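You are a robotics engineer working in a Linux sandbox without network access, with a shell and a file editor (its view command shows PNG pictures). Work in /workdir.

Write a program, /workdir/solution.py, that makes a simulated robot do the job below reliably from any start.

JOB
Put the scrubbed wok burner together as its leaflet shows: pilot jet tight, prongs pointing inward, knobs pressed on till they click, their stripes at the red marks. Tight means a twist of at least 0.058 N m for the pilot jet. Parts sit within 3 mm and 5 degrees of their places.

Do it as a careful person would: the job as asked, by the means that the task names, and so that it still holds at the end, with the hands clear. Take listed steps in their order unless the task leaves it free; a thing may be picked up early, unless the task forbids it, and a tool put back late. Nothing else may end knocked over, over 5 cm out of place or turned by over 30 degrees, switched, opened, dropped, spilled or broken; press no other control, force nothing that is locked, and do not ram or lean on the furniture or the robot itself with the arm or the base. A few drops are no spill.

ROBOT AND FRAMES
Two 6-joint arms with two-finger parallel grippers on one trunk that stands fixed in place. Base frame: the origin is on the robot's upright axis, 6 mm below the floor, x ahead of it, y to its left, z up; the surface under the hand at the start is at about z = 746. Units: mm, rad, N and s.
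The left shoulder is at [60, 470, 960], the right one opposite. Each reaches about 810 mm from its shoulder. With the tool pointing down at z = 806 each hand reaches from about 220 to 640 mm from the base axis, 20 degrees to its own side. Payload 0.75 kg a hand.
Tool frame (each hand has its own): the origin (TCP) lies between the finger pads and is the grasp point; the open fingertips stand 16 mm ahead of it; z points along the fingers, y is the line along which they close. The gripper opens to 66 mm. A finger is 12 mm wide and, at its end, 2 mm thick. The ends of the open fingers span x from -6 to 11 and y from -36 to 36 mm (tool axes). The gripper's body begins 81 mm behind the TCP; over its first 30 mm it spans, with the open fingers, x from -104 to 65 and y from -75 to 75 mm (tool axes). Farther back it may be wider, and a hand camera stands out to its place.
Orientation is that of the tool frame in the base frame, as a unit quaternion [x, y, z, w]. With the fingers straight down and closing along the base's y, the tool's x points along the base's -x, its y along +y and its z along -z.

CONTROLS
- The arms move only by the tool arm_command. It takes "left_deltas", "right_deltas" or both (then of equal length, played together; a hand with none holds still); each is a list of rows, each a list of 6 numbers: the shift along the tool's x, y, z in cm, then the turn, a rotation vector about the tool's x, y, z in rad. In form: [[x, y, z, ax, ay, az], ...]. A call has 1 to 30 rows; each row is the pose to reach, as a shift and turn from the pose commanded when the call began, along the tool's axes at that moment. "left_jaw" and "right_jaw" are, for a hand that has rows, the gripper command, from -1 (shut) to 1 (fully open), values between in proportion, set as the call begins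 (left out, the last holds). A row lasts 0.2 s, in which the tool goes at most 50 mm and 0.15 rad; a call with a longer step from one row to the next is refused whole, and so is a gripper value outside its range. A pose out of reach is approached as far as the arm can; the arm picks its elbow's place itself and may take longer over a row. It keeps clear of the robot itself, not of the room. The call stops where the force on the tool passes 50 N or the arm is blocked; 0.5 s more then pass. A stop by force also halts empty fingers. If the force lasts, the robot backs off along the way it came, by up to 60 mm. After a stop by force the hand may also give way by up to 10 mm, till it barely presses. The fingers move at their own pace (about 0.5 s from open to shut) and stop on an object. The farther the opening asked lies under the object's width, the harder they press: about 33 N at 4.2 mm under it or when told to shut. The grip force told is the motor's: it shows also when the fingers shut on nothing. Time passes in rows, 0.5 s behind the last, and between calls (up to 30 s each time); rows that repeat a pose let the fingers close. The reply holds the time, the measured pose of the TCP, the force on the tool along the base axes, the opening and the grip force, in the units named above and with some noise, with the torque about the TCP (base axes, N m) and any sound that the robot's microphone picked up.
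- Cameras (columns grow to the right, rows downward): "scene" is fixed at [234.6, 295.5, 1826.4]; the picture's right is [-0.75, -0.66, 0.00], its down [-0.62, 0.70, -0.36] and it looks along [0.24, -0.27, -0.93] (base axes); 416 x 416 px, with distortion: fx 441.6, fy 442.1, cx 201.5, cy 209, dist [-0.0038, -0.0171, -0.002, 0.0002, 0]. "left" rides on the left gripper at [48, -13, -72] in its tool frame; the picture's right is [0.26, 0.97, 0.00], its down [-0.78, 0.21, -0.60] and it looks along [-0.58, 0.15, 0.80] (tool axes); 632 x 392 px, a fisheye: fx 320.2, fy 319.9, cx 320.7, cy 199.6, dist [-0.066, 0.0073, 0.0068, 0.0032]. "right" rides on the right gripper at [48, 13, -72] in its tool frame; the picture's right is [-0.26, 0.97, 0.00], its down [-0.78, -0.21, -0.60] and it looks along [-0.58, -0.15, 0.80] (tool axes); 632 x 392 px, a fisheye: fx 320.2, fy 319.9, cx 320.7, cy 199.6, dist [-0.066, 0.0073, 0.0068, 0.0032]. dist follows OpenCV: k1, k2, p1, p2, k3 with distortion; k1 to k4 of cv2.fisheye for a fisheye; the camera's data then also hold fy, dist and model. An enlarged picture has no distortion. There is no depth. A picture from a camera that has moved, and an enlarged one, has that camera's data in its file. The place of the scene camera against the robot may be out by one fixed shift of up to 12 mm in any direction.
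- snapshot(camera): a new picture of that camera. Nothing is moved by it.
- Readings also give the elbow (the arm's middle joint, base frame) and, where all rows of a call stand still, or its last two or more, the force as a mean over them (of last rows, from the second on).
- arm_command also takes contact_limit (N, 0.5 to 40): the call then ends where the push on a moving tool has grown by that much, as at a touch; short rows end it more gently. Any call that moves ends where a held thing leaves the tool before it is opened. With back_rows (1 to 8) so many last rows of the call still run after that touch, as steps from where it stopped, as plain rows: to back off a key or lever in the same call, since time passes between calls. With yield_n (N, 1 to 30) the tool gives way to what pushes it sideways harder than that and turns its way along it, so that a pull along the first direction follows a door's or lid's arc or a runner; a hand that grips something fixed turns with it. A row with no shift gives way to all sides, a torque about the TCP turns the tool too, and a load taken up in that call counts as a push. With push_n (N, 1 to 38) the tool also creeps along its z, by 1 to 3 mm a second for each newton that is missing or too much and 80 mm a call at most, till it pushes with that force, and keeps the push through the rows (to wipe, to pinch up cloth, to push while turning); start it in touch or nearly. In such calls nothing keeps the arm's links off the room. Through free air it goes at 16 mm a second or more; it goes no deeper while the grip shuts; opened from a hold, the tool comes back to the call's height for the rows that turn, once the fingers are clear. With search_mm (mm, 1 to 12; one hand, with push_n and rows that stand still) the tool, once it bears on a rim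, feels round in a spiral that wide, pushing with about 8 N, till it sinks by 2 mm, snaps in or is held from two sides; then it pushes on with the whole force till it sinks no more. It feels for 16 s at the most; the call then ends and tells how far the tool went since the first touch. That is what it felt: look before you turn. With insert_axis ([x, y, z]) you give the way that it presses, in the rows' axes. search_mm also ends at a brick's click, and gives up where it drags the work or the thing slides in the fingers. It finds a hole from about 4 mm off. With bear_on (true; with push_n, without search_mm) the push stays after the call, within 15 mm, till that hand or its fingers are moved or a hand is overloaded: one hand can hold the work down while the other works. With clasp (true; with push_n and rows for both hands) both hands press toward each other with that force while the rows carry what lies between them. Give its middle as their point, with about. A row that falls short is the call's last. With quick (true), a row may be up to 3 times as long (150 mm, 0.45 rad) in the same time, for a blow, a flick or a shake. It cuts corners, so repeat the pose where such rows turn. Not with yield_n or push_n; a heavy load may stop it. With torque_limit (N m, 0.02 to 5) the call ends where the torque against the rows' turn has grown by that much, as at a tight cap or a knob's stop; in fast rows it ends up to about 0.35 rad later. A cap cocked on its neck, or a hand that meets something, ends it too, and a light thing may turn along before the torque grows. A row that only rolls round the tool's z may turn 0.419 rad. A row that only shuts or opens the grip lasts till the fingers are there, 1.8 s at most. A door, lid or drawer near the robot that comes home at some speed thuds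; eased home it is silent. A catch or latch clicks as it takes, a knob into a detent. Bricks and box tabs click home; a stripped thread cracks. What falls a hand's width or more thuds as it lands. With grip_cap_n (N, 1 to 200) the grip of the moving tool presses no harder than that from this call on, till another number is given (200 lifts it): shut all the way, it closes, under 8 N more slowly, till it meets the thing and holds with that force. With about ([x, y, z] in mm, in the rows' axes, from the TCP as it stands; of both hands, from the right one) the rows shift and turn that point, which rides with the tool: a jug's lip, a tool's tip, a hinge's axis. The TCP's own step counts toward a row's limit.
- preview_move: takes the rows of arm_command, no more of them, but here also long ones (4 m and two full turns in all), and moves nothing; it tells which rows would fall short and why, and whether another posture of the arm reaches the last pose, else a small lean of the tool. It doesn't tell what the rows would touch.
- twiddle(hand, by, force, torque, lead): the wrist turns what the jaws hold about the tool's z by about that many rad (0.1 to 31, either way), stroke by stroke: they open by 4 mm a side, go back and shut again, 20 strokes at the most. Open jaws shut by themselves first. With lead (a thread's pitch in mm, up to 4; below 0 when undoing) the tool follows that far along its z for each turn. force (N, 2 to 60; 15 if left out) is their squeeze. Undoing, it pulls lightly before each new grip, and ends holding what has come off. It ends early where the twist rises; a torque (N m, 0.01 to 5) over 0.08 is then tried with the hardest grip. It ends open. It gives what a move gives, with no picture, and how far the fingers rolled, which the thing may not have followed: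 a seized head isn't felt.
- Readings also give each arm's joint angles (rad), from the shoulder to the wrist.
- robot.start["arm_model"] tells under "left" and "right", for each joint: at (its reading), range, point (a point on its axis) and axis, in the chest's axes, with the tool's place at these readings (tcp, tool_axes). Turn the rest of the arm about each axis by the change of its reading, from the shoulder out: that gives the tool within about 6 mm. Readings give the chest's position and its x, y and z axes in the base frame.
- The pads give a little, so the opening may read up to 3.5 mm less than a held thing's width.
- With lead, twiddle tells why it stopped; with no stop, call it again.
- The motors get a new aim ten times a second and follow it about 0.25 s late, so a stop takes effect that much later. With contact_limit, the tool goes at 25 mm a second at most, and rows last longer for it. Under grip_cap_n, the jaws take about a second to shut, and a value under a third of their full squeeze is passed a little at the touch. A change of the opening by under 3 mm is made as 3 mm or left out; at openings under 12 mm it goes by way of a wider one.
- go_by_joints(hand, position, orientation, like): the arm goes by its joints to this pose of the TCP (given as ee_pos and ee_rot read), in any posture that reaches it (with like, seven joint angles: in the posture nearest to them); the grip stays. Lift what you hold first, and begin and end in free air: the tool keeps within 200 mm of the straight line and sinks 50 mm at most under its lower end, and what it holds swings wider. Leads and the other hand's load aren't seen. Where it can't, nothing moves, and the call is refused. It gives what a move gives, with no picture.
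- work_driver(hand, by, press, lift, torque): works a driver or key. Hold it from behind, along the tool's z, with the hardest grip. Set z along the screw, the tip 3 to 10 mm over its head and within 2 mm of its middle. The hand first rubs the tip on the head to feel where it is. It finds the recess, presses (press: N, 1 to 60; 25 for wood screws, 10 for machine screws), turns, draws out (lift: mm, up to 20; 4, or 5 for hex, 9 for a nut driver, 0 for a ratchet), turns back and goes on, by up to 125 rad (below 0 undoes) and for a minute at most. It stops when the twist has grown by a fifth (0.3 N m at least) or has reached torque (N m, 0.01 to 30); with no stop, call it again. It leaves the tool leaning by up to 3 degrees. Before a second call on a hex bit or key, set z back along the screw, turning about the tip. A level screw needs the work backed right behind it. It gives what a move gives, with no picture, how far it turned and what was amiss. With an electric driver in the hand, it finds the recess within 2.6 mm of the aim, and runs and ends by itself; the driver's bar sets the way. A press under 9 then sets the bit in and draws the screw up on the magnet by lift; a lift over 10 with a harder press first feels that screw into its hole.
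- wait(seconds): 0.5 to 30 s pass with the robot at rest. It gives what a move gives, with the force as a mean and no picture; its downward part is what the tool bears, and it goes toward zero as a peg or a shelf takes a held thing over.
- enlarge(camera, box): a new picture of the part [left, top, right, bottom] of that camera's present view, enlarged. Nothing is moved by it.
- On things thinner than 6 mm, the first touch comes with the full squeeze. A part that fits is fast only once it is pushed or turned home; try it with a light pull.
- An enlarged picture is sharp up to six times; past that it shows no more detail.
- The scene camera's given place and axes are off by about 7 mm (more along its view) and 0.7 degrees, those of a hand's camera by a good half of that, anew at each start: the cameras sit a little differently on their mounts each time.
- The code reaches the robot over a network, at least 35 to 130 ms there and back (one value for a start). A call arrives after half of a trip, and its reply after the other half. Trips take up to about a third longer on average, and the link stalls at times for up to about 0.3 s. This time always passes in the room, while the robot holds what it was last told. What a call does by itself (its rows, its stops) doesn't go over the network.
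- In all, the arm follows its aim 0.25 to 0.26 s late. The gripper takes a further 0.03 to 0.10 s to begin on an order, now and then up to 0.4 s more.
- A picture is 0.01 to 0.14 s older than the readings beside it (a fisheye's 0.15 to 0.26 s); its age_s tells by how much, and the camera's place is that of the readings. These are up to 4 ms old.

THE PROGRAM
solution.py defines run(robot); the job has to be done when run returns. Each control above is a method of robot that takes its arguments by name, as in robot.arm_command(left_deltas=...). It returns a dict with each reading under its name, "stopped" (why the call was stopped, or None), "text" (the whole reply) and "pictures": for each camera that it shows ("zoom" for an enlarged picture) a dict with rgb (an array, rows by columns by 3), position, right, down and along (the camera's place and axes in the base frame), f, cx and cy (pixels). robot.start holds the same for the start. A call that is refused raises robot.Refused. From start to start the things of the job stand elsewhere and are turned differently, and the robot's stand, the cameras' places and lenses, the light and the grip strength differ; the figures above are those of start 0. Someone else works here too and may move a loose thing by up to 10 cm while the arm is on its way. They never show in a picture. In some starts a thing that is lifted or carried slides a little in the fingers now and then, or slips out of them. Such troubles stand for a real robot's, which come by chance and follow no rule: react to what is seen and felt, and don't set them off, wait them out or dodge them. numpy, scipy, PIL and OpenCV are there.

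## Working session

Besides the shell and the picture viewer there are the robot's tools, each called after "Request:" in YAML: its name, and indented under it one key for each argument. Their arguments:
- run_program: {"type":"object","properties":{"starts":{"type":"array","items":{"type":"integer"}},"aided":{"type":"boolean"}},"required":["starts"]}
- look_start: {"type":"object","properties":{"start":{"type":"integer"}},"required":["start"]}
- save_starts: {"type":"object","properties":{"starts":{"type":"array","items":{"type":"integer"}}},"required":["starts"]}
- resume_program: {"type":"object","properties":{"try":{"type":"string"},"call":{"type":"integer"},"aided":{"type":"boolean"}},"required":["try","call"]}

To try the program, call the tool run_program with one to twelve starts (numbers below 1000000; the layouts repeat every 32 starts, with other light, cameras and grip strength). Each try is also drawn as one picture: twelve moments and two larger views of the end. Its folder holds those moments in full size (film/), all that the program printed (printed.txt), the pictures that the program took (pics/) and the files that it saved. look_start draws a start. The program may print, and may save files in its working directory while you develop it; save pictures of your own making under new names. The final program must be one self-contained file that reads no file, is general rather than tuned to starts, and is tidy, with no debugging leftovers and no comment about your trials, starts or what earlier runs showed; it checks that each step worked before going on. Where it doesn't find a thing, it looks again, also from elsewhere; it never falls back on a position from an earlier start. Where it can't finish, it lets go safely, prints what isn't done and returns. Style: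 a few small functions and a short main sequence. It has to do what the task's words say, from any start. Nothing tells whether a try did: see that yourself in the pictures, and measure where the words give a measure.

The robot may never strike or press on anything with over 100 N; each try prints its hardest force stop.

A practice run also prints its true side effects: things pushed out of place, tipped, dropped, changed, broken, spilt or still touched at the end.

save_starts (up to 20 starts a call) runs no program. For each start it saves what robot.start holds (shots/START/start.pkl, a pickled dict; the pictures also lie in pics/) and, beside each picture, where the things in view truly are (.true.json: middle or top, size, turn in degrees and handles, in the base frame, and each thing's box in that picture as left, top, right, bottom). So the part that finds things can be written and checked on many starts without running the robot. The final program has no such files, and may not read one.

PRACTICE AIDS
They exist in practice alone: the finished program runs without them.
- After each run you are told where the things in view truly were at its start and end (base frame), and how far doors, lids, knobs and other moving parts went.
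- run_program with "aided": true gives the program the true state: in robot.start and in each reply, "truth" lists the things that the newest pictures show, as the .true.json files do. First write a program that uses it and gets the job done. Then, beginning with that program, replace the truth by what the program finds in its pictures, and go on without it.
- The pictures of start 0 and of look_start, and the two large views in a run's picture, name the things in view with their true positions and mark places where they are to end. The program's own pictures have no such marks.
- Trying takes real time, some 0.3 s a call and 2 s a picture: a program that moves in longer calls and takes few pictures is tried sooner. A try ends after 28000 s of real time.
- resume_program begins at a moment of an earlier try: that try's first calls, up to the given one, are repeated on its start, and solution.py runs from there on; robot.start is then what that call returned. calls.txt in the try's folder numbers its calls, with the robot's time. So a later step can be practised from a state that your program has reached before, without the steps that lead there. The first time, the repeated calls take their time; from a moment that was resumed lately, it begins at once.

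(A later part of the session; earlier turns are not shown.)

```bash
cd /workdir && cp tmp/solution_060.py solution.py && diff -rq src tmp/src_bak16; cat dev/ed.py; cat src/8bench.py
```

```text
Only in src: x17.py
import os,re
os.chdir('/workdir/src')
def sub(fn,a,b,cnt=1):
    s=open(fn).read();assert a in s,(fn,a);open(fn,'w').write(s.replace(a,b,cnt))
def put(fn,name,code):
    """replace def/class `name` (first match) by code"""
    s=open(fn).read();m=re.search(r'^( *)(def|class) %s\b'%name,s,re.M);assert m,(fn,name)
    e=re.compile(r'\n+(?= {0,%d}\S)|\n*\Z'%len(m[1])).search(s,m.end())
    code=code.strip('\n')
    open(fn,'w').write(s[:m.start()]+code+s[e.start() if code else e.end():])
# ---------------------------------------------------------------- the workplace

SLIDING = blur((8, 8, .01), (1e-5, 1e-5, .06))


class Part:
    def __init__(self, kind, pose=None):
        self.kind, self.pose, self.spread = kind, pose, blur(1, .02)
        self.seat, self.fast, self.fallen = None, kind not in (JET, KNOB), False

    def middle(self):
        return apply(self.pose, self.kind.shape.middle)

    def setback(self):
        """How far the fingers must slide in and out: they cannot pass down through a ring that stands on its edge."""
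        return 26 * (self.kind.drop > 0 and abs(self.pose[2, 2]) < .5)


def viewpoint(arm, point, swing, tilt, roll, distance):
    """A tool pose from which the camera sees a point between the fingertips, or the nearest that the arm reaches."""
    away = -unit(arm.inward(shift(*point)))
    R = turn("z", np.arctan2(away[1], away[0]) + swing * DEG) @ turn("y", np.pi - tilt * DEG) @ turn("z", roll * DEG)
    T = shift(*point) @ R @ shift(*-arm.mount[:3, 3] - distance * unit(arm.PAD - arm.mount[:3, 3]))
    while arm.solve(T)[2] < .55 and arm.inward(T) @ away < -300:
        T = shift(*-10 * away) @ T
    return T


class Bench:
    """The robot's arms and cameras, and what is known of the parts."""
    LOOKOUTS = np.array([(-60, -280, -40), (-200, -40, -40), (-30, 260, -40), (40, 0, -20)])

    def __init__(self, robot):
        self.arms = []
        self.arms += [Arm(robot, name, self.arms) for name in ("left", "right")]
        self.scene, self.stand, self.board, self.earlier = Camera(robot, "scene", self.arms), ORIGIN, ORIGIN, []
        self.rolls = cycle((0, 0, 50, -50))
        self.parts = [Part(PRONG, T) for T in HOLDERS] + [Part(kind) for kind in (GUARD, FLAME, RING, KNOB, KNOB, CROWN, INNER, JET)]

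    def things(self, *without):
        return [(p.kind.shape, p.pose) for p in self.parts if p not in without and p.pose is not None]

    def terrain(self, *without):
        return Terrain(self.things(*without), self.stand, self.board)

    def backdrop(self, *without):
        return [(BODY, ORIGIN), (CASING, ORIGIN), (BOARD, self.board), (TABLE, self.board), *self.things(*without)]

    def find_burner(self):
        """Searches the table ahead, patch by patch, for the burner; all poses are then reckoned from it."""
        for x, y in product((580, 430, 730), (10, -140, 160)):
            self.scene.mount = shift(-x, -y, -800) @ self.scene.lens.given
            lock_roughly(picture := self.scene.zoom(np.zeros(3), 420), range(-16, 17, 4), 110)
            self.scene.mount = picture.pose
            pictures = [self.scene.zoom(DECK, 160), *[self.scene.zoom(p, 240) for p in self.LOOKOUTS[[0, 2]]]]
            if lock(pictures, [(BODY, ORIGIN), (BOARD, ORIGIN)], SURROUNDINGS[::2], (10, .03), (8, 5, 3)) > .3:
                break
        else:
            raise Mishap("the burner is not to be seen")
        self.scene.mount = pictures[0].pose
        leaning = self.scene.mount @ inv(self.scene.lens.given)
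        self.stand = turn("z", twist_of(leaning)[5]) @ shift(*-inv(leaning)[:3, 3])
        self.restand(ORIGIN)

    def find(self, part, camera, views, least=.5):
        """Searches some pictures of a camera for a part; tells whether it was found."""
        kind, terrain, part.pose, best = part.kind, self.terrain(part), None, 0
        for rank, ray in enumerate(spots(views, kind, self.things(part), self.earlier)[:6]):
            T = terrain.landing(kind.shape, turn("y", kind.tilts[0] * DEG), camera.eye()[:3, 3], ray)
            picture = camera.zoom(apply(T, kind.shape.middle), 2.5 * kind.shape.radius)
            score, T, length = search(picture, kind, ray, terrain, self.backdrop(part), part.fallen)
            if score > least and length * .85 ** rank > best:
                part.pose, part.spread, best = T, blur((4, 4, 2), .1), length * .85 ** rank
                if score > .62:
                    break
        return part.pose is not None

    def survey(self):
        """Looks for every part whose place is not known with the scene camera."""
        for arm in self.arms:
            self.park(arm, 1.2)
        self.keep_up(self.scene.zoom(DECK, 220), self.backdrop())
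        views = [self.scene.zoom(point, 300) for point in self.LOOKOUTS]
        self.follow_board(views)
        lost = [part for part in self.parts if part.pose is None and not self.find(part, self.scene, views, .42 if part.fallen else .5)]
        self.earlier = self.earlier or [copy(view) for view in 2 * views if not lost]

    def scout(self):
        """Looks for every part whose place is not known with the hands' cameras, turned anew from time to time to see past the fingers."""
        roll = next(self.rolls)
        for point, arm in zip(self.LOOKOUTS, [self.arms[k] for k in (1, 1, 0, 0)]):
            if lost := [part for part in self.parts if part.pose is None]:
                self.travel(arm, viewpoint(arm, point, 0, 0, roll, 350))
                views = [arm.snapshot()]
                for part in lost:
                    self.find(part, arm, views)
                self.park(arm)

    def calibrate(self, arm):
        """Finds how an arm's camera sits, by its fingers, and how its joints' readings err, by views of the burner."""
        views = []
        for swing, tilt, roll in ((0, 15, 0), (40, 10, 0), (-30, 20, 60), (-25, 35, 110), (0, 25, -70)):
            q = arm.solve(viewpoint(arm, DECK, swing * arm.side, tilt, roll * arm.side, 270))
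            arm.follow(np.clip(q, LOWEST, HIGHEST), pace=45, rest=2)
            views.append((arm.angles, arm.snapshot(), arm.zoom(DECK, 160)))
        pictures = [picture for view in views for picture in view[1:]]
        for picture in pictures:
            picture.pose, picture.masks = arm.mount, [(knuckles(66), inv(arm.mount))]
        M, score, _ = fit(pictures, [(fingertips(66), ORIGIN)], (), arm.mount[:3, 3], (4, .005), (40, 30, 20, 10, 5, 3))
        arm.mount = arm.bracket = inv(M) @ arm.mount
        for angles, whole, close in views:
            whole.pose = arm.pose(angles) @ arm.mount
            whole.masks = close.masks = [(shape, inv(arm.mount)) for shape, _ in arm.shapes()]
            lock_roughly(whole, (0,) if len(arm.sightings) > 2 else range(-8, 9, 4), 16 if len(arm.sightings) > 2 else 70)
            close.pose = whole.pose
            if lock([whole, close], [(BODY, ORIGIN)], self.backdrop()[1:], (5, .02), (5, 3)) > .5:
                arm.calibrate(angles, whole.pose, DECK, blur(.2, .002))
        if score < .4 or len(arm.sightings) < 3:
            raise Mishap(f"the {arm.name} arm cannot be calibrated")

    def view(self, arm, part):
        """A picture of a part and the spread of the picture's pose, which is corrected by the burner where that shows."""
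        picture, middle, doubt = arm.look(part.middle()), part.middle(), blur(.7, .004)
        if norm(middle[:2]) < 160 and middle[2] > 0:
            masks, picture.masks = picture.masks, [*picture.masks, (part.kind.shape, inv(picture.pose) @ part.pose)]
            self.keep_up(picture, things := self.backdrop(part))
            M, score, cov = fit([picture], things[:2], things[2:], middle, blur((1.5, 1.5, 1), .005), (6, 4, 3))
            picture.masks = masks
            if score > .45:
                picture.pose, doubt = inv(M) @ picture.pose, cov
        return picture, doubt

    def keep_up(self, picture, things, least=2.3):
        """Follows the burner where a picture shows that it has slid on its board."""
        for reaches in ((20, 12, 8, 5), (50, 35, 24, 16, 10, 5)):
            M, score, _ = fit([picture], things[:2], things[2:], np.zeros(3), SLIDING, reaches, 300)
            if score > .5:
                if norm(twist_of(M) * [1, 1, 0, 0, 0, 100]) > least:
                    picture.pose = inv(M) @ picture.pose
                    self.restand(inv(M))
                return

    def follow_board(self, views):
        """Follows the board, with the parts on it, where some pictures show that it has slid on the table."""
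        M, score, _ = fit(views, [(BOARD, self.board)], [t for t in self.backdrop() if t[0] is not BOARD], np.zeros(3), SLIDING, (24, 16, 10, 5, 3))
        if score > .4 and norm(twist_of(M) * [1, 1, 0, 0, 0, 300]) > 4:
            self.board = M @ self.board
            for part in self.parts:
                if part.pose is not None and BOARD_TOP < part.middle()[2] < 0:
                    part.pose, part.spread = M @ part.pose, part.spread + blur((3, 3, .1), .01)

    def restand(self, M):
        """Moves the robot, all else that is not on the burner, and one of the two sets of earlier pictures, against the burner."""
        self.stand, self.board, self.scene.mount = M @ self.stand, M @ self.board, M @ self.scene.mount
        for arm in self.arms:
            arm.base = self.stand @ arm.shoulder
        for picture in self.earlier[:len(self.LOOKOUTS)]:
            picture.pose = self.scene.mount
        for part in self.parts:
            if part.pose is not None and (part.middle()[2] < 0 or any(arm.held is part for arm in self.arms)):
                part.pose = M @ part.pose

    def observe(self, arm, part, seat=None):
        """Updates a part's pose from a picture of an arm's camera; returns the score, NaN where the part is hidden.

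        A knob may show its stripe at the other end. A part near the given seat is in it where that explains the picture about as well.
        The bare inner burner has much the outline of the crown, but not its tone."""
        (picture, doubt), shape, others = self.view(arm, part), part.kind.shape, self.backdrop(part)
        ways = [track(picture, shape, part.pose @ R, part.spread, others, doubt + blur(.15, .004)) for R in spins(1 + (part.kind is KNOB))]
        score, T, spread = ways[-1] if ways[-1][0] > ways[0][0] + .08 else ways[0]
        if seat is not None and norm(apply(T - seat, shape.middle)) < 25:
            play, reaches = (.05, (12, 7, 4, 3)) if part.kind is PRONG else (1e-4, (7, 4, 3))
            M, close, _ = fit([picture], [(shape, seat)], others, seat[:3, 3], (.5, .5, .01, play, play, .03), reaches)
            if close > .4 and (close > score or evidence(picture, (shape, M @ seat), others) > .82 * evidence(picture, (shape, T), others)):
                score, T = max(score, close), M @ seat
        if part.kind is CROWN and score > 0 and not tinted(picture, CROWN, T, others, .22):
            score = 0
        if score > .35:
            part.pose, part.spread = T, spread
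        arm.latest = picture
        return score

    def rethink(self, arm, part):
        """Searches an arm's latest picture afresh for a part that fits it poorly; tells whether another pose fits clearly better."""
        picture, others = arm.latest, self.backdrop(part)
        score, T, length = search(picture, part.kind, unit(part.middle() - picture.pose[:3, 3]), self.terrain(part), others, part.fallen)
        if better := score > .58 and length > 1.15 * evidence(picture, (part.kind.shape, part.pose), others):
            part.pose, part.spread = T, blur(2, .05)
        return better

    def triangulate(self, part, guess):
        """Refines a part's pose, or another guess at it, by the latest pictures of both hands together."""
        pictures, shape, others = [arm.latest for arm in self.arms], part.kind.shape, self.backdrop(part)
        fits = [(T, *fit(pictures, [(shape, T)], others, sigma=(3, .1), reaches=(20, 12, 8, 5, 3, 3))) for T in (part.pose, guess)]
        T, M, score, _ = max(fits, key=lambda found: found[2])
        if score > .45:
            part.pose = M @ T

    def facets(self, arm, part):
        """How the six edges of the pilot jet stand, as a complex number whose angle goes round once in a sixth of a turn."""
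        picture, _ = self.view(arm, part)
        T = fit([picture], [(JET.shape, part.pose)], self.backdrop(part), sigma=(.7, .7, 1.5, .01, .01, .01), reaches=(6, 4, 3))[0] @ part.pose
        x, y, _ = apply(inv(T), picture.pose[:3, 3])
        a = np.arctan2(y, x) + np.arange(-46, 47, 2) * DEG
        shade = picture.at(picture.project(apply(T, [np.c_[7.6 * np.cos(a), 7.6 * np.sin(a), 0 * a + z] for z in range(14, 28)])))
        return np.gradient(shade[..., 0].mean(0)) ** 2 @ np.exp(6j * a)

    def travel(self, arm, goal, opening=None):
        """Swings an arm to a pose, just high enough to pass over everything, also if a wide part droops in the fingers."""
        points, margin, terrain, other = hand_cloud(66), 18, self.terrain(arm.held), self.other(arm)
        if arm.held:
            points = np.r_[hand_cloud(arm.opening), apply(inv(arm.pose()) @ arm.held.pose, arm.held.kind.shape.cloud(8))]
            margin = max(margin, .4 * arm.held.kind.shape.radius)
        ends, heights = np.array([arm.angles, np.clip(arm.solve(goal), LOWEST - .06, HIGHEST + .02)]), np.maximum(terrain.wide, -10)
        for level in range(10, 300, 10):
            a, b = [arm.raised(q, level - z, ends[:, 1].min()) for q, z in zip(ends, terrain.gap(arm.pose(ends), points, 0 * heights))]
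            if terrain.gap(arm.pose(np.linspace(a, b, 40)), points, heights).min() > margin:
                break
        if cdist(np.concatenate([arm.bulk(q) for q in (*np.linspace(a, b, 12)[1:], ends[1])]), other.bulk(other.angles)).min() < 50 and not other.held:
            self.park(other)
        arm.follow(a, b, pace=26 if arm.held else 45, rest=0)
        arm.follow(ends[1], pace=22, opening=opening)

    def other(self, arm):
        return self.arms[arm is self.arms[0]]

    def park(self, arm, swing=.1):
        q = np.array([arm.side * swing, -.35, 2.05, 0, 1.44, 0])
        if abs(arm.angles - q).max() > .1:
            self.travel(arm, arm.pose(q), opening=66)

    def watch(self, arm, part, staying=True):
        """Takes an arm's camera to where it sees a part well, across the line of most doubt; tells whether there is such a place."""
        other, terrain, point, views = self.other(arm), self.terrain(), part.middle(), []
        doubt, here = part.spread[:3, :3] / np.trace(part.spread[:3, :3]), arm.pose()
        rival = np.concatenate([other.bulk(other.angles) - [0, 0, z] for z in (0, 40)])
        poses = [viewpoint(arm, point, swing, tilt, 0, distance + part.kind.shape.radius / 2)
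                 for swing, tilt, distance in product((-50, -25, 0, 25, 50), (0, 15, 30), (200, 260, 330))]
        for T in [here] * staying + poses:
            q, eye = arm.solve(T), T @ arm.mount
            if terrain.gap(T, hand_cloud(66), terrain.wide) > 20 and (not other.held or cdist(rival, arm.bulk(q)).min() > 65):
                arm.lens.pose = eye
                arm.lens.masks = [(s, inv(eye) @ P) for s, P in other.shapes()] + [(s, inv(arm.mount)) for s, _ in arm.shapes()]
                ray, far = unit(point - eye[:3, 3]), norm(point - eye[:3, 3])
                shown = Outline(arm.lens, [(part.kind.shape, part.pose)], self.backdrop(part)).weight.sum() * far
                views.append((strain(q) / 3 + max(far, 200) / 250 + 2 * ray @ doubt @ ray - 3 * np.log(shown + 1) - .4 * (T is here), T))
        best = min(views, key=lambda view: view[0], default=(0, here))[1]
        if best is not here:
            self.travel(arm, best, opening=66)
        return bool(views)
```

```bash
cd /workdir && cat src/7plan.py && cat src/2parts.py
```

```text
# ---------------------------------------------------------------- planning

class Terrain:
    """The heights of all that stands on the table, on a grid."""
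    CELL, CORNER, CELLS = 2, np.array([-500, -700]), np.array([450, 700])

    def __init__(self, things, stand, board):
        grid = np.stack(np.meshgrid(*[c + self.CELL * np.arange(n) for c, n in zip(self.CORNER, self.CELLS)], 0, indexing="ij"), -1)[:, :, 0]
        x, y, _ = np.moveaxis(apply(inv(board), grid), 2, 0)
        leaflet, cloth, trunk = (x > 160) & (abs(y) < 240), (y > 380) & (abs(x + 30) < 140), apply(inv(stand), grid)[..., 0] < 195
        areas = [(abs(grid + [25, 0, 0]) <= [134, 110, 0]).all(2), (abs(x + 10) <= 170) & (abs(y) <= 370), leaflet, cloth, trunk]
        self.exact = np.select(areas, [0, BOARD_TOP, 4 * (x - 170), np.minimum(.6 * (y - 445), 100), stand[2, 3] + 850], TABLE_TOP)
        for shape, T in [(BODY, ORIGIN), *[(SOCKET.shape, board @ T @ shift(z=-2)) for T in HOLDERS], *things]:
            points = apply(T, shape.cloud(1.7))
            np.maximum.at(self.exact, self.cells(points), points[:, 2])
        self.near, self.wide = [cv2.dilate(self.exact, cv2.getStructuringElement(cv2.MORPH_ELLIPSE, (n, n))) for n in (3, 11)]
        self.firm = cv2.erode(np.where(leaflet | cloth, TABLE_TOP, self.exact), np.ones((5, 5)))

    def cells(self, points):
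        index = np.clip(np.rint((points[..., :2] - self.CORNER) / self.CELL), 0, self.CELLS - 1).astype(int)
        return index[..., 0], index[..., 1]

    def gap(self, poses, points, heights):
        """How far the points, carried to each of the poses, stay above the heights."""
        p = points @ np.swapaxes(poses[..., :3, :3], -1, -2) + poses[..., None, :3, 3]
        return (p[..., 2] - heights[self.cells(p)]).min(-1)

    def landing(self, shape, R, eye, ray):
        """The pose of a shape, turned by R, that has come down along a ray with its middle until it rests."""
        centred, height = shift(*-apply(R, shape.middle)) @ R, BOARD_TOP + 20
        for _ in range(3):
            height -= self.gap(shift(*eye + ray * (height - eye[2]) / ray[2]) @ centred, shape.cloud(5), self.firm)
        return shift(*eye + ray * (height - eye[2]) / ray[2]) @ centred

    def sunk(self, shape, T):
        """The pose of a shape after a straight fall."""
        return shift(z=-max(self.gap(T, shape.cloud(5), self.firm), 0)) @ T

    def crowding(self, poses, opening):
        """How closely tool poses pass the things around them: infinite where they would touch."""
        tips, rest = fingertips(opening).cloud(5), np.r_[knuckles(opening).cloud(12), PALM.cloud(16)]
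        clear = (self.gap(poses, tips, self.exact) > 0) & (self.gap(poses, rest, self.near) > 4)
        wide = np.minimum(self.gap(poses, tips, self.wide), self.gap(poses, rest, self.wide) - 14)
        return np.where(clear, np.clip(-wide / 5, 0, 2) + np.clip(-3 * self.gap(poses, tips, self.near), 0, 15), np.inf)

    def headroom(self, T, points, margin):
        """How far a pose has to rise for the points that it carries to pass over everything."""
        return max(0., margin - self.gap(T, points, self.wide))


def options(arms, kind, pose, terrain, seating=0, choice=None):
    """For each arm and grip, the cost of holding a part in a pose, and the tool's pose in the part's frame.

    A ring that is let go over its seat may lean; with a seating of 1, as far as to touch down with its edge."""
    choice, leans = choice or kind.grips, np.unique(np.linspace(-1, 1, 5) * seating * kind.drop / kind.shape.radius)
    leaning = np.array([[motion(np.r_[0, 0, 0, lean * g["pose"][:3, 1]]) @ g["pose"] for g in choice] for lean in leans])
    holds, costs, best = np.concatenate(kind.alike[:, None, None] @ leaning), [], []
    tools = pose @ holds
    slant = np.arccos(np.clip(-tools[..., 2, 2], -1, 1))
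    for arm in arms:
        cost = np.maximum(strain(q := arm.solve(tools)), strain(arm.solve(shift(z=35) @ tools)))
        cost += 3 * slant ** 2 - tools[..., 2, 0] + 4 * np.resize(abs(leans), (len(holds), 1)) + [g["penalty"] / 2 for g in choice]
        if kind is GUARD and not seating:
            cost += np.interp(moment(q, kind.weight), (8.5, 10.2, 13), (0, .8, 23))
        cost[slant > 72 * DEG] = np.inf
        for k, grip in enumerate(choice):
            cost[np.argsort(cost[:, k])[14 * len(leans):], k] = np.inf
            left = np.isfinite(cost[:, k])
            if left.any():
                cost[left, k] += terrain.crowding(tools[left, k], min(grip["width"] + 4, 66) if seating else grip["opening"])
        costs.append(cost.min(0))
        best.append(holds[cost.argmin(0), np.arange(len(choice))])
    return np.concatenate(costs), np.concatenate(best)


def free_places(radius, terrain):
    """Patches of the table in front of the burner on which nothing lies."""
    clear = lathe([(r, 1) for r in np.arange(0, radius + 5, 10)]).reshape(-1, 3)
    return [T for y in range(-240, 161, 80) if terrain.gap(T := shift(-190 - max(radius, 70), y, TABLE_TOP), clear, terrain.wide) > 0]


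def stands(part, terrain):
    """Ways to set a part down for a new grip: the pose to let go in, and the pose in which it then rests."""
    kind = part.kind
    sockets = [(T @ R, T @ R) for T in SOCKETS for R in spins(2) if kind is PRONG and terrain.gap(T, np.array([[0, 0, 20]]), terrain.near) > 0]
    turns = [(R, R) for R in spins(1 if kind.round else 8) if kind is not PRONG]
    if kind is KNOB:
        turns += [(R @ turn("x", lean * DEG), R) for R in spins(8) for lean in (35, -35)]
    if part.pose[2, 2] < .8:
        lying = {PRONG: [turn("y", 57 * DEG), *turn("x", [np.pi / 2, -np.pi / 2])], KNOB: [shift(*-part.pose[:3, 3]) @ part.pose]}
        turns += [(R, R) for tilt in lying.get(kind, [turn("y", np.pi / 2)]) for R in spins(8) @ tilt]
    return sockets + [tuple(T @ shift(z=-apply(R, kind.shape.cloud(5))[:, 2].min()) @ R for R in pair)
                      for T in free_places(kind.shape.radius, terrain) for pair in turns]


def about_seat(bench, part):
    """The terrain that the fingers must clear at a part's seat; the one inside the burner ring may brush the crown."""
    return bench.terrain(part, *[p for p in bench.parts if part.kind is RING and p.kind in (INNER, CROWN)])


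class Move:
    """One arm's taking a part and setting it down at a goal.

    A prong let go leaning backward rocks over onto its toe, so it is bowed a little, and more where the yielding arm pushes it back.
    A knob is set down turned a little, since the yielding wrist twists it back as it presses."""
    DETOUR = 3

    def __init__(self, arms, part, place, rest, taking, giving, later):
        k = np.argmin(taking[0] + giving[0])
        self.arm, self.other = arms if k < len(part.kind.grips) else arms[::-1]
        self.part, self.grip, self.cost, self.last = part, part.kind.grips[k % len(part.kind.grips)], taking[0][k] + giving[0][k] + later, not later
        self.hold, self.place, self.rest = taking[1][k], place, rest
        allowance = {PRONG: turn("y", (1 - .7 * place[0, 0]) * DEG), KNOB: turn("z", -self.arm.side * DEG)}.get(part.kind, ORIGIN)
        self.goal = place @ allowance @ giving[1][k] @ inv(self.hold)

    def adapt(self, bench):
        """Turns the goal of a round part to suit the way it really sits in the hand."""
        (cost,), (hold,) = options([self.arm], self.part.kind, self.place, about_seat(bench, self.part), 1.1, [dict(self.grip, pose=self.hold)])
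        if np.isfinite(cost):
            self.goal = self.place @ hold @ inv(self.hold)
        elif self.arm.solve(self.over(0))[2] < LOWEST[2]:
            raise Mishap(f"the {self.part.kind.name} sits askew in the hand")

    def fitted(self):
        """Whether the part goes into or onto something, rather than on the table."""
        return self.last or (self.part.kind is PRONG and self.place[2, 2] > .9)

    def foot(self):
        """Where the middle of the part's foot is in the tool's frame."""
        return inv(self.hold)[:3, 3]

    def over(self, height, inward=0, aside=0):
        """The tool's pose with the part over its goal, and off it toward the shoulder or to the side."""
        x, y = unit(self.arm.inward(self.goal))
        return shift(inward * x - aside * y, inward * y + aside * x, height) @ self.goal @ self.hold


def cheapest(moves):
    return min((move for move in moves if move and np.isfinite(move.cost)), key=lambda move: move.cost, default=None)


def plan(bench, part, seat):
    """The first move of the best way to bring a part to its seat, by way of up to three stands."""
    arms, kind, terrain = bench.arms, part.kind, bench.terrain(part)
    taking, seating = options(arms, kind, part.pose, terrain), options(arms, kind, shift(z=kind.drop) @ seat, about_seat(bench, part), .6)
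    moves, detour = [Move(arms, part, seat, seat, taking, seating, 0)], Move.DETOUR * (2 if kind is PRONG else 1)
    if moves[0].cost > taking[0].min() + seating[0].min() + detour:
        places = stands(part, terrain)
        giving = [options(arms, kind, put, terrain) for put, _ in places]
        retaking = np.array([g[0] if np.allclose(put, rest) else options(arms, kind, rest, terrain)[0] + 3 for g, (put, rest) in zip(giving, places)])
        if places:
            later = (retaking + seating[0]).min(1) + detour
            for _ in range(2):
                later = np.minimum(later, (retaking + np.min([g[0] + cost for g, cost in zip(giving, later)], 0)).min(1) + detour)
            moves += [Move(arms, part, *place, taking, g, cost) for place, g, cost in zip(places, giving, later)]
    return cheapest(moves)


def make_way(bench, part):
    """The move that takes the nearest loose neighbour of a part off to a stand."""
    loose = [p for p in bench.parts if p is not part and p.seat is None and p.pose is not None]
    other = min(loose, key=lambda p: norm(p.middle() - part.middle()) - p.kind.shape.radius, default=part)
    arms, kind, terrain = bench.arms, other.kind, bench.terrain(other)
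    taking = options(arms, kind, other.pose, terrain)
    return cheapest(Move(arms, other, put, rest, taking, options(arms, kind, put, terrain), 1) for put, rest in stands(other, terrain)
                    if norm(other.middle() - part.middle()) < 120 < norm(put[:3, 3] - part.middle()))


def strokes(bench, part, seat):
    """The arm, and its tool's poses, that give the pilot jet a quarter turn most easily."""
    terrain, found = bench.terrain(part), []
    for arm, grip in product(bench.arms, grips((0, 0, 21), "y", 5, 14, 30, (0, 55))):
        tools = seat @ spins(24)[::-1] @ grip["pose"]
        cost = strain(q := arm.solve(tools)) + terrain.crowding(tools, 30) + 3 * np.arccos(-tools[0, 2, 2]) ** 2
        cost[abs(q - np.roll(q, 1, 0)).max(1) > 1] = np.inf
        found += [(np.roll(cost, -k)[:7].max(), arm, np.roll(tools, -k, 0)[:7]) for k in range(24)]
    return min(found, key=lambda f: f[0])[1:]


def pulls(bench):
    """How each arm should draw the burner toward itself, so that the far sockets come within easy reach; 35 mm in all at most."""
    ways = np.array([[arm.inward(far) for far in SOCKETS[:2]] for arm in bench.arms])
    loose, toward = np.concatenate([apply(T, shape.cloud(5)) for shape, T in bench.things()]), unit(ways.sum(1))
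    vacant = [all(norm((T - far)[:3, 3]) > 10 for _, T in bench.things()) for far in SOCKETS[:2]]

    def room(slide):
        return (abs(loose[loose[:, 2] < -5, :2] - slide + [24, 0]) - [134, 110]).max(1).min(initial=30)

    def cost(lengths):
        slide = lengths @ toward
        barred = norm(slide - bench.board[:2, 3]) > 35 or room(slide) < room(0)
        excess = np.maximum(norm(ways - slide, axis=2) - [[720, 735], [735, 720]], 0).min(0)
        return excess ** 2 @ vacant + (1e6 if barred else 200) * np.count_nonzero(lengths)
    return np.diag(min(product((0, 12, 19, 26, 33), repeat=2), key=cost)) @ toward


# ---------------------------------------------------------------- the burner, its parts and the gripper
# The world frame lies in the middle of the burner, on the deck of its body, with x pointing away from the knobs.

DECK, BOARD_TOP, TABLE_TOP = np.array([-25, 0, 0]), -45, -57
SOCKETS = [turn("z", a * DEG) @ shift(-101) for a in (-135, 135, 45, -45)]
HOLDERS = [shift(-146, 178.5 + 52 * k, BOARD_TOP) for k in range(4)]
STUD, SHAFTS = shift(-64), [shift(-131, 50), shift(-131, -50)]


def sleeve(T, height):
    outer, inner = (-14.6, 14.6, -10.6, 10.6), (-10.6, 10.6, -6.6, 6.6)
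    return apply(T, boxes((*outer, -3), (*outer, height), (*inner, height), (*inner, -3)))


def patch(*corners):
    return capped(np.array([corners], float))[1:]


BODY = Shape((lathe([(73, 1), (0, 1)]), BOWL), (lathe([(77, -3), (77, 5.5), (75.5, 7), (73, 7), (73, 1)]), STEEL),
             (lathe([(31, 1), (31, 6.5), (29.5, 8), (27, 8), (27, 1)], 32), IRON),
             (lathe([(8.7, 1), (8.7, 16.5), (7.2, 18), (3.8, 18)], 24), BRASS), (lathe([(3.8, 18), (0, 18)], 24), IRON),
             (apply(STUD, lathe([(6, 1), (6, 2.8), (3, 2.8), (3, 10.6), (2, 12.3), (0, 12.3)], 16)), BRASS),
             *[(apply(T, lathe([(11, -3), (11, 3.2), (2.9, 3.2), (2.9, 13.3), (2.1, 14.4), (0, 14.4)], 24)), BRASS) for T in SHAFTS],
             *[(apply(T, patch((20.8, 0, .05), (28, -4.3, .05), (28, 4.3, .05))), RED) for T in SHAFTS],
             *[(sleeve(T, 16), IRON) for T in SOCKETS])
CASING = Shape((block(-158.5, 110, -110, 110, BOARD_TOP, 0), STEEL), rounding=4)
BOARD = Shape((block(-180, 160, -370, 370, TABLE_TOP, BOARD_TOP), BLUE), *[(sleeve(T, 14), BLUE) for T in HOLDERS])
TABLE = Shape((block(-420, 300, -595, 700, TABLE_TOP - 30, TABLE_TOP), BENCH))
SURROUNDINGS = [(CASING, ORIGIN), (BOARD, ORIGIN), (TABLE, ORIGIN)]


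def mirrored(rings, opening, look):
    rings = capped(np.array(rings, float)) + [0, opening / 2 + .2, 0]
    return (rings, look), ((rings * [1, -1, 1])[:, ::-1], look)


@lru_cache(None)
def fingertips(opening):
    return Shape(*mirrored([[(-15.1, 3.45, -25), (20.85, 3.45, -25), (16.3, 19.7, -25), (-11, 19.7, -25)],
                            [(-1.43, 0, 16), (8.8, 0, 16), (8.2, 1.8, 16), (-1, 1.8, 16)]], opening, (0, 0, 0)))


@lru_cache(None)
def knuckles(opening):
    return Shape(*mirrored(boxes((-30, 27, 5, 28, -72), (-23, 27, 4, 27, -46), (-21, 27, 4, 25, -38), (-16, 21, 3, 20, -24)), opening, IRON))


PALM = Shape(*[(block(*b), IRON) for b in ((-21, 24, -75, 75, -100, -72), (-66, 24, -32, 32, -200, -97),
                                           (-113, -65, -28, 28, -140, -95), (40, 66, -27, 27, -95, -69))])
CAMERA = 48, 0, -72
HEAVY = 3  # weight (N) from which a part strains the arm


def hand_cloud(opening):
    """Points on a hand and between its fingers."""
    return np.concatenate([*(fingertips(round(opening * k)).cloud(5) for k in (.3, .65, 1)), knuckles(round(opening)).cloud(12), PALM.cloud(12)])


def grips(point, across, reach, width, opening, slants=(0, 60), penalty=0):
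    """Tool poses, in a part's frame, that pinch it across an axis at a point, from a range of slants about that axis."""
    line = shift(*point) @ {"x": turn("z", np.pi / 2), "y": ORIGIN, "z": turn("x", np.pi / 2)}[across]
    return [dict(pose=line @ turn("y", np.pi + slant * DEG) @ flip @ shift(-3.6, 0, -reach), width=width, opening=opening, penalty=penalty)
            for slant in range(-175, 181, 5) if slants[0] <= abs(slant) <= slants[1] for flip in spins(2)]


class Kind:
    """A sort of part: its shape and grips, how deep it enters its seat, and how it shows from above."""

    def __init__(self, name, shape, grips, depth, spot, tilts=(0,), round=True, drop=0, weight=.5):
        self.name, self.shape, self.grips, self.depth, self.spot, self.tilts, self.round = name, shape, grips, depth, spot, tilts, round
        self.alike, self.drop, self.weight, self.heavy = spins(36 if round else 1), drop, weight, weight >= HEAVY


JET = Kind("pilot jet", Shape((lathe([(0, 0), (3.2, 0)], 16), IRON), (lathe([(3.2, 0), (7, 0), (7, 11.6), (0, 11.6)], 24), BRASS),
                              (lathe([(7.5, 11.6), (7.5, 29.8), (3.5, 36.5), (0, 36.5)], 6), BRASS),
                              (lathe([(3.9, 34), (3.9, 39.3), (2.2, 40.2), (0, 40.2)], 16), BRASS)),
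           grips((0, 0, 22), "y", 14, 14, 30, (0, 95)) + grips((0, 0, 20), "z", 14.5, 40, 54, (0, 0), 6)
           + [grip for z in (8, 18, 28) for grip in grips((0, 0, z), "y", 14, 14, 23, (85, 95), 8)], 7.8, ("brass", 0, 11, 10), (90,))
INNER = Kind("inner burner", Shape((lathe([(9.5, 0), (16, 0), (16, 19.8), (21, 34.2), (21, 40), (12.8, 40), (11.85, 39), (11.85, 20),
                                           (9.5, 20), (9.5, 0)], 32), IRON)),
             grips((0, 0, 36), "y", 8, 42, 60) + grips((0, 0, 12), "y", 13, 32, 50, (85, 140), 6), 17, ("iron", 0, 21, 35))
CROWN = Kind("flame crown", Shape((lathe([(0, 0), (11.2, 0)], 32), MIRROR),
                                  (lathe([(11.2, 0), (11.2, 7.2), (21, 7.2), (21, 18.3), (16.5, 22.2), (0, 23)], 32), BRASS)),
             grips((0, 0, 15), "y", 13, 42, 60, (0, 140)), 7, ("brass", 0, 21, 18))
RING = Kind("burner ring", Shape((lathe([(33.8, 0), (51, 0), (53, 2), (53, 24), (51, 26), (36, 26), (36, 31.6), (34.5, 33), (32, 33),
                                         (32, 1.8), (33.8, 0)]), IRON)),
            grips((0, 42, 33.5), "y", -3, 22, 36, (0, 25)) + grips((0, 42.5, 1.5), "y", 2, 21, 36, (150, 180))
            + grips((0, 34, 29), "y", 16, 4, 16, (0, 50), 40), 7, ("iron", 32, 53, 24), (0, 12), drop=13, weight=5)
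FLAME = Kind("flame ring", Shape((lathe([(38.8, 0), (53, 0), (53, 12.8), (50.6, 16), (36.8, 16), (36.8, 2), (38.8, 0)]), BRASS)),
             grips((0, 44.5, 19.5), "y", 4, 16, 32) + grips((0, 44.5, -2), "y", 4, 16, 32, (140, 180)),
             7, ("brass", 37, 53, 14), (0, 12), drop=10, weight=3)
GUARD = Kind("wind guard", Shape((lathe([(78, 46), (78, 1.7), (79.5, 0), (81.2, 0), (81.2, 46)], 64), MIRROR),
                                 (lathe([(81.2, 46), (78, 46)], 64), WHITE)), grips((0, 79.5, 38), "y", 8, 4, 18), 7, ("edge", 77, 82, 46), weight=3)
PRONG_SIDE = np.array([(-10, 0), (10, 0), (10, 54.8), (45, 54.8), (45, 64), (0, 82), (-10, 82)])
PRONG_GRIPS = (grips((4, 0, 68), "y", 6, 12, 30, (0, 70)) + grips((24, 0, 64), "y", 10, 12, 30, (0, 70), 1)
               + grips((17.5, 0, 60), "x", 10, 55, 66, (0, 70), 2) + grips((17.5, 0, 60), "x", 16, 55, 66, (0, 70), 6)
               + [grip for z in (20, 42) for grip in grips((0, 0, z), "x", 14, 20, 34, (75, 115), 6)])
PRONG = Kind("wok prong", Shape((apply(turn("x", np.pi / 2), capped(np.array([np.insert(PRONG_SIDE, 2, y, 1) for y in (-6, 6)]), (0, 65))), IRON),
                                rounding=1.3),
             [grip for grip in PRONG_GRIPS if norm(apply(grip["pose"], CAMERA)[:2] * [.7, 1]) > 26], 16, ("iron", 0, 12, 12), (0, 57, 90), False, weight=2)
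SOCKET = Kind("socket", Shape((sleeve(ORIGIN, 16), IRON)), grips((0, 0, 11), "y", 12, 21, 40), 0, None, round=False)
KNOB = Kind("gas knob", Shape((lathe([(0, 0), (3.4, 0)], 16), (-.5, .3, .5)), (lathe([(3.4, 0), (18.8, 0), (18.8, 11.4), (0, 11.4)], 32), RED),
                              (block(-18.2, 18.2, -5.6, 5.6, 11.4, 29.6), RED),
                              (patch((2.6, -1.6, 29.8), (18, -1.6, 29.8), (18, 1.6, 29.8), (2.6, 1.6, 29.8)), WHITE)),
            grips((0, 0, 21), "y", 12, 11, 30, (0, 90)) + grips((0, 0, 17), "x", 12, 36, 54, (0, 130), 3), 11, ("red", 0, 18, 15), (0, 30), False)
```

```bash
cd /workdir && cat src/dbg.py src/full.py && for f in x12 x14 x15 x16 x17 chaos; do echo "## $f"; cat src/$f.py; done; ls; ls runs 2>/dev/null | tail -5
```

```text
import pickle,time as _t,traceback,os
np.set_printoptions(suppress=True,linewidth=220,precision=1)
_L=open('log.txt','w');_N=[0,0];_T0=_t.time();_B=[];_truth={};_TT={}
def say(*a): print('[%d]'%_N[0],*a,file=_L,flush=True)
class _R:
    def __init__(s,r): s.r=r;s.start=r.start;s.Refused=r.Refused
    def __getattr__(s,n):
        def f(**k):
            if _t.time()-_T0>_LIM[1]: raise Cut
            t=_t.time();x=getattr(s.r,n)(**k);_N[0]+=1;_TT[n]=_TT.get(n,0)+_t.time()-t
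            if n in('snapshot','enlarge'):
                if x.get('truth'): _truth['t']=x['truth'];_world(x['truth'])
            else:
                ex=[l for l in x['text'].split('\n') if not l.startswith(('time','left_','right_','chest','truth','stops so')) and 'joints allow' not in l]
                if ex or x['stopped']: say('!!',x['stopped'],ex)
            return x
        return f
def _draw(pic,things,others):
    I=(255*(pic.rgb/255.)**.7).astype('u1')
    for th,ot in zip(things,others):
        o=Outline(pic,[th],ot)
        if not len(o.points): continue
        pl,st=o.peaks(o.points,3);now=pic.project(o.points)
        good=(st*np.exp(-(pl-(now*o.normal).sum(1)[:,None])**2/4.5)).max(1)
        for p,g in zip(now,good): cv2.circle(I,tuple(int(v) for v in p*16),10,(0,255,0) if g>.4 else (255,0,255),-1,cv2.LINE_AA,4)
    cv2.putText(I,str(_N[0]),(4,20),0,.7,(255,255,0),2);cv2.imwrite('o%04d.jpg'%_N[0],I[...,::-1])
def _tw(T): return twist_of(T)*[1,1,1,57.3,57.3,57.3]
_KINDS={id(k.shape):k for k in (JET,INNER,CROWN,RING,FLAME,GUARD,PRONG,KNOB)}
def _tr(kind,T):
    if 'W' not in _truth: return ''
    c=[(apply(_truth['W'],t['centre'])-apply(T,kind.shape.middle),t['tilt']) for t in _truth.get('t',[]) if t['name']==kind.name]
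    return 'truth%s t%d'%min(c,key=lambda x:norm(x[0])) if c else ''
_track=track
def track(picture,shape,T,spread,others,doubt):
    r=_track(picture,shape,T,spread,others,doubt);k=_KINDS[id(shape)];m=apply(T,shape.middle)
    say('  track',k.name,'%.2f'%r[0],'moved',_tw(about(-m,r[1]@inv(T))),'sd',np.sqrt(np.diag(r[2]))*[1,1,1,57,57,57],'at',r[1][:3,3],'t%.1f'%np.degrees(np.arccos(min(1,r[1][2,2]))),_tr(k,r[1]))
    _draw(picture,[(shape,r[1]),(BODY,ORIGIN)],[others,[(shape,r[1]),*others[1:]]])
    nm=lambda L:[(_KINDS[id(s)].name,P) for s,P in L if id(s) in _KINDS]
    pickle.dump(dict(png=cv2.imencode('.png',picture.rgb)[1],pose=picture.pose,focus=picture.focus,centre=picture.centre,fisheye=picture.fisheye,masks=[P for _,P in picture.masks],op=[a.opening for a in _B[0].arms],kind=k.name,T=T,spread=spread,others=nm(others),doubt=doubt,result=r),open('t%04d.pkl'%_N[0],'wb'))
    return r
_fit=fit
def fit(pictures,things,*a,**k):
    r=_fit(pictures,things,*a,**k)
    if things[0][0] is BODY and len(a)==5 and norm(twist_of(r[0])*[1,1,0,0,0,100])>1.5: say('  SLID %.2f'%r[1],_tw(r[0]))
    if things[0][0] is BODY and len(a)==4: say('  lock %.2f'%r[1],_tw(about(-a[1],r[0])),'sd',np.sqrt(np.diag(r[2]))[:3])
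    return r
_search=search
def search(picture,kind,ray,terrain,others,*a):
    r=_search(picture,kind,ray,terrain,others,*a)
    if r[1] is None: say('  search',kind.name,'none');return r
    say('  search',kind.name,'%.2f'%r[0],r[1][:3,3],'t%.0f'%np.degrees(np.arccos(min(1,r[1][2,2]))),_tr(kind,r[1]));_draw(picture,[(kind.shape,r[1])],[others]);return r
def _wrap(owner,name,before=None,after=None):
    f=owner[name] if isinstance(owner,dict) else getattr(owner,name)
    def g(*a,**k):
        if before: say(name,*before(*a,**k))
        n=_N[0];r=f(*a,**k)
        if after: say(' ',name,'n=%d'%(_N[0]-n),*after(r,*a,**k))
        return r
    owner.__setitem__(name,g) if isinstance(owner,dict) else setattr(owner,name,g)
def _mv(b,m,*a):
    return (m.part.kind.name,m.arm.name,'slant %.0f'%np.degrees(np.arccos(-m.hold[2,2])),'up' if m.hold[2,0]>0 else 'down','w',m.grip['width'],'op',m.arm.opening,'cost %.1f'%m.cost,'last' if m.last else 'stand',m.goal[:3,3],'time',m.arm.reply['time'],'real %.0f'%(_t.time()-_T0))
_wrap(globals(),'pick',_mv);_wrap(globals(),'carry',_mv);_wrap(Arm,'drag',None,lambda r,s,w:(w,r,s.reply[s.name+'_wrist_force']));_wrap(Bench,'facets',None,lambda r,*a:('%.0f'%(np.degrees(np.angle(r))/6),[t['yaw'] for t in _truth.get('t',[]) if 'jet' in t['name']]))
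_wrap(Arm,'lower',None,lambda r,s,goal,point=Arm.PAD,*a,**k:(r,'F %.1f/%.1f'%(s.support,s.idle),apply(s.pose(),point)-apply(goal,point),_tw(s.pose()@inv(goal))[3:],'q',np.array2string(s.angles,precision=2)))
_wrap(Arm,'feel',None,lambda r,s,floor,point,*a,**k:(r,'F %.1f'%(s.support-s.idle),apply(s.pose(),point)))
_wrap(Arm,'press',None,lambda r,s,point,f:(f,'F',s.reply[s.name+'_wrist_force'],'%.1f'%(s.support-s.idle),apply(s.pose(),point)))
_wrap(globals(),'insert',None,lambda r,b,m,*a:(r,misfit(m.part,m.goal)))
_wrap(globals(),'seated',None,lambda r,p,seat:(r,misfit(p,seat)))
_wrap(Arm,'jaws',None,lambda r,s,o,*a,**k:(o,s.opening,s.reply[s.name+'_grasp_force']))
_wrap(Bench,'triangulate',None,lambda r,b,p,g:(p.pose[:3,3],'t%.1f'%np.degrees(np.arccos(min(1,p.pose[2,2]))),_tr(p.kind,p.pose)))
_wrap(Bench,'rethink',None,lambda r,*a:(r,))
def _cal(r,b,s):
    d=np.array([_tw(A@s.pose(q)@s.mount@B) for q,A,B,_ in s.sightings]);return (s.name,len(d),'rms',np.array2string(np.sqrt((d*d).mean(0)),precision=2),s.errors[:6]*57.3,s.errors[6:12],s.errors[12:]*57.3,'mount',s.mount[:3,3])
_wrap(Bench,'calibrate',None,_cal)
_send=Arm.send;_S=[]
def _snd(s,aims,*a,**k):
    try: _send(s,aims,*a,**k)
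    finally: _S.append(dict(n=_N[0],arm=s.name,aim=s.aim,q=s.angles,way=s.way,lead=s.lead(s.angles),load=s.load,t=s.reply['time'],pose=s.pose(),F=s.reply[s.name+'_wrist_force'],M=s.reply[s.name+'_ft_torque'],op=s.opening,g=s.reply[s.name+'_grasp_force'],by=[f.name for f in traceback.extract_stack()[-6:-1]]))
Arm.send=_snd
_mi=Mishap.__init__
_LIM=[7,4200]
class Cut(BaseException): pass
def _minit(s,*a):
    say('MISHAP',*a);_mi(s,*a);_LIM[0]-=1
    if _B: keep(_B[0])
    if _LIM[0]<=0: raise Cut
Mishap.__init__=_minit
_bi=Bench.__init__
def _binit(s,r): _B.append(s);_bi(s,r)
Bench.__init__=_binit
def keep(b):
    pickle.dump(dict(W=_truth.get('W'),scene=b.scene.mount,board=b.board,arms=[{k:v for k,v in a.__dict__.items() if k not in('robot','hands','lens','held','latest')} for a in b.arms],held=[a.held and b.parts.index(a.held) for a in b.arms],parts=[(p.pose,p.spread,p.seat,p.fast) for p in b.parts],n=_N[0]),open('k%04d.pkl'%_N[0],'wb'));say('KEPT')
def restore(robot,run,n):
    import glob
    d=sorted(glob.glob('/workdir/runs/%s*'%run))[0];k=pickle.load(open(d+'/k%04d.pkl'%n,'rb'));robot.start=pickle.load(open(d+'/start.pkl','rb'));pickle.dump(robot.start,open('start.pkl','wb'))
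    b=Bench(robot);b.scene.mount=k['scene'];_N[0]=n;b.board=k.get('board',ORIGIN)
    if k['W'] is not None: _truth['W']=k['W']
    for a,x,h in zip(b.arms,k['arms'],k.get('held',[None]*2)): a.__dict__.update(x);a.held=None if h is None else b.parts[h]
    b.stand=b.arms[0].base@inv(b.arms[0].shoulder)
    for p,x in zip(b.parts,k['parts']): p.pose,p.spread,p.seat,p.fast=x
    return b
def _world(L):
    t=[t for t in L if 'body' in t['name']]
    if t: t=t[0];_truth['W']=inv(shift(*t['centre'][:2],t['foot_top_z'][0]+45)@turn('z',(t['yaw']+90)*DEG)@shift(17.5))
_run=run
def run(robot):
    _world(robot.start.get('truth',[]))
    pickle.dump(robot.start,open('start.pkl','wb'))
    try: main(_R(robot))
    except Cut: print('CUT')
    except Exception as e: say('CRASH',traceback.format_exc());print('CRASH',repr(e)[:80]);keep(_B[0])
    finally: pickle.dump(_S,open('sends.pkl','wb'));print('real %.0f s'%(_t.time()-_T0))
def main(robot):
    global install,prepare
    _i,_p=install,prepare
    def install(b,kind,seat): say('STEP',kind.name);_i(b,kind,seat);keep(b)
    def prepare(b): _p(b);keep(b)
    _run(robot)
## x12
_LIM[:]=[8,1300]
def main(robot):
    b=Bench(robot);prepare(b);keep(b)
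    part=[p for p in b.parts if p.kind is RING][0]
    V=[(35,21),(35,18),(35,15),(35,None),(50,19),(25,19),(50,16)];k=int(robot.start['pictures']['scene']['rgb'].sum())%3;V=V[k:3]+V[:k]+V[3:]
    for slant,z in V:
        G=grips((0,34,32),0,16,4,16,50) if z is None else grips((0,42.5,z),0,16,22,34,50)
        RING.grips=[g for g in G if abs(np.degrees(np.arccos(-g['pose'][2,2]))-slant)<1]
        say('VARIANT',slant,z)
        try:
            arm=b.arms[1]
            b.watch(arm,part);part.spread=blur(6,.1)
            if not b.observe(arm,part)>.45: part.pose=None;b.survey()
            t=options(b.arms,RING,part.pose,b.terrain(part));t[0][:len(RING.grips)]=np.inf
            move=Move(b.arms,part,part.pose,t,t,1)
            if np.isinf(move.cost): continue
            _lip[0]=z is None
            pick(b,move);h0=t[1][t[0].argmin()]
            def rep(tag):
                gauge(b,move,blur(3,.15));d=inv(move.hold)[:3,2];d0=inv(h0)[:3,2]
                say('HOLD',slant,z,tag,'op',arm.opening,'slant %.0f'%abs(np.degrees(np.arctan2(d[0],-d[2]))),'droop %.0f'%np.degrees(np.arcsin(d[1])),'tipz %.1f'%apply(move.hold,[3.6,0,16])[2],'F %.1f'%arm.support)
            rep('lifted');here=arm.pose();q=arm.raised(arm.angles,50)
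            for _ in range(2):
                arm.follow(q,q-[.15,0,0,0,0,0],q,pace=26,rest=20);rep('swung')
            arm.follow(arm.solve(here));arm.tare();arm.lower(shift(z=-90)@here,within=10,push=5);arm.ease();part.pose=arm.pose()@inv(move.hold);let_go(b,arm)
        except Mishap: recover(b)
_lip=[0]
## x14
def main(robot):
    b=restore(robot,'043_start36',903)
    kind,seat=STEPS[-2];p=[p for p in b.parts if p.kind is KNOB and p.seat is not None][0];p.seat=None
    for _ in range(2):
        inspect(b,p,seat);seated(p,seat);inspect(b,p,seat,max);seated(p,seat)
        if not _: m=plan(b,p,seat);perform(b,m)
    for p in b.parts[:4]:
        for c in (min,max): inspect(b,p,p.seat,c);seated(p,p.seat)
## x15
def main(robot):
    b=restore(robot,'045_start45',462)
    import json
    def P(n,pose):
        f='/workdir/runs/045_start45/pics/%03d_zoom'%n;return Picture(dict(json.load(open(f+'.json')),rgb=cv2.imread(f+'.png')[...,::-1].copy()),pose)
    b.earlier=[P(n,T) for T in (b.scene.mount,pickle.load(open('/workdir/runs/045_start45/k0063.pkl','rb'))['scene']) for n in range(12,16)];_LIM[:]=4,1800
    recover(b);say('STEP ring');install(b,*STEPS[3]);keep(b)
    p=[p for p in b.parts if p.kind is FLAME][0];over=shift(-260,-80,TABLE_TOP+16)@turn('y',np.pi);say('STEP turn flame over')
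    for _ in range(3):
        p.fallen=True;locate(b,p,STEPS[4][1])
        if p.pose[2,2]<-.9: break
        s0=stands;globals()['stands']=lambda q,t:s0(Part(FLAME,over),t);m=plan(b,p,over);globals()['stands']=s0;m.last=False;perform(b,m)
    keep(b);say('STEP flame');p.pose=None;install(b,*STEPS[4]);keep(b)
## x16
def main(robot):
    b=restore(robot,'058_start61',1018)
    review(b);say('DONE')
## x17
def main(robot):
    b=Bench(robot);L,R=b.arms
    for a in b.arms:
        a.jump(np.array([-.6*a.side,0,1.75,0,1.39,0]))
    def res(tag,a):
        out=[]
        for q in ([0,.75,.8,0,1.3,0],[-.15*a.side,.6,.7,0,1.4,0]):
            a.follow(np.array(q),rest=2);out.append(((a.angles-a.aim+a.lead(a.angles))*1000).round())
        print(tag,a.name,*out)
    for a in b.arms: res('start',a)
    for a in b.arms: a.relax();res('own relax',a)
    res('after R relax',L)
    L.relax();res('own relax',L)
    res('after L relax',R)
    R.relax();res('own',R);L.relax();res('own',L)
    r=robot.arm_command(right_deltas=[[0,k,0,0,0,0] for k in (1,2,3,0,-3)],contact_limit=.5);print(r['stopped'],[k for k in r if k.startswith('left')])
    res('after R stop',L)
## chaos
class Skip(BaseException): pass
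def main(robot):
    rng=np.random.default_rng(int(abs(robot.start['left_ee_pos'][0]*1e3+robot.start['right_ee_pos'][2]*10)))
    P={JET:.4,INNER:.4,CROWN:.4,RING:.3,FLAME:.3,GUARD:.6,PRONG:.75,KNOB:.6};todo=[0];_LIM[:]=[999,9000];lim=[0,0]
    s0=Arm.send
    def snd(s,aims,*a,**k):
        if _N[0]>lim[0]>0 and not any(x.held for x in s.hands) and 'locate' in [f.name for f in traceback.extract_stack()]: raise Skip
        st=[f.name for f in traceback.extract_stack()]
        if todo[0] and s.held and 'travel' in st and 'carry' in st and 'watch' not in st and len(aims)>7:
            todo[0]-=1
            if not todo[0] or lim[1]:
                todo[0]=0;n=int(rng.integers(2,len(aims)-1));s0(s,aims[:n]);say('DROP',s.held.kind.name,s.held.middle())
                s0(s,aims[n:n+2],s.opening+14);s.jaws(0);s.relax();raise Mishap('dropped it')
        s0(s,aims,*a,**k)
    Arm.send=snd
    global carry,search,locate
    c0,se0,l0=carry,search,locate
    def carry(b,m): lim[1]=m.last;c0(b,m)
    def search(picture,kind,ray,terrain,others,*a):
        r=se0(picture,kind,ray,terrain,others,*a)
        if lim[0]: pickle.dump(dict(png=cv2.imencode('.png',picture.rgb)[1],pose=picture.pose,focus=picture.focus,centre=picture.centre,fisheye=picture.fisheye,masks=[P for _,P in picture.masks],op=[x.opening for x in _B[0].arms],kind=kind.name,ray=ray,others=[(_KINDS[id(s)].name,P) for s,P in others if id(s) in _KINDS],result=r,truth=dict(_truth)),open('s%04d.pkl'%_N[0],'wb'))
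        return r
    def locate(*a):
        try: l0(*a)
        except Mishap as e:
            if 'found' in str(e): raise Skip
            raise
    b=Bench(robot);prepare(b);keep(b);failed=[]
    for kind,seat in STEPS:
        if {CROWN:INNER,FLAME:RING}.get(kind) in failed: continue
        say('STEP',kind.name);todo[0]=(rng.random()<P[kind])*int(rng.integers(1,3));lim[0]=_N[0]+480+150*(kind is JET);before=[p.fallen for p in b.parts]
        try: install(b,kind,seat)
        except (Skip,Mishap):
            lim[0]=9999;say('MISHAP SKIPPED IT');failed.append(kind);recover(b)
            for a in b.arms: a.stops=0
            c=[p for p in b.parts if p.kind is kind and p.seat is None];([p for p in c if p.pose is None or p.fallen]+c)[0].seat=seat
            b.parts=[p for p in b.parts if p.pose is not None or p.seat is None]
        keep(b)
    print('failed',[k.name for k in failed])
    if not failed: lim[0]=9999;review(b)
    for a in b.arms: b.park(a,.6)
dev
pics
runs
shots
solution.py
src
start0
tmp
061_start320
061_start321
061_start326
061_start348
062_start1
```

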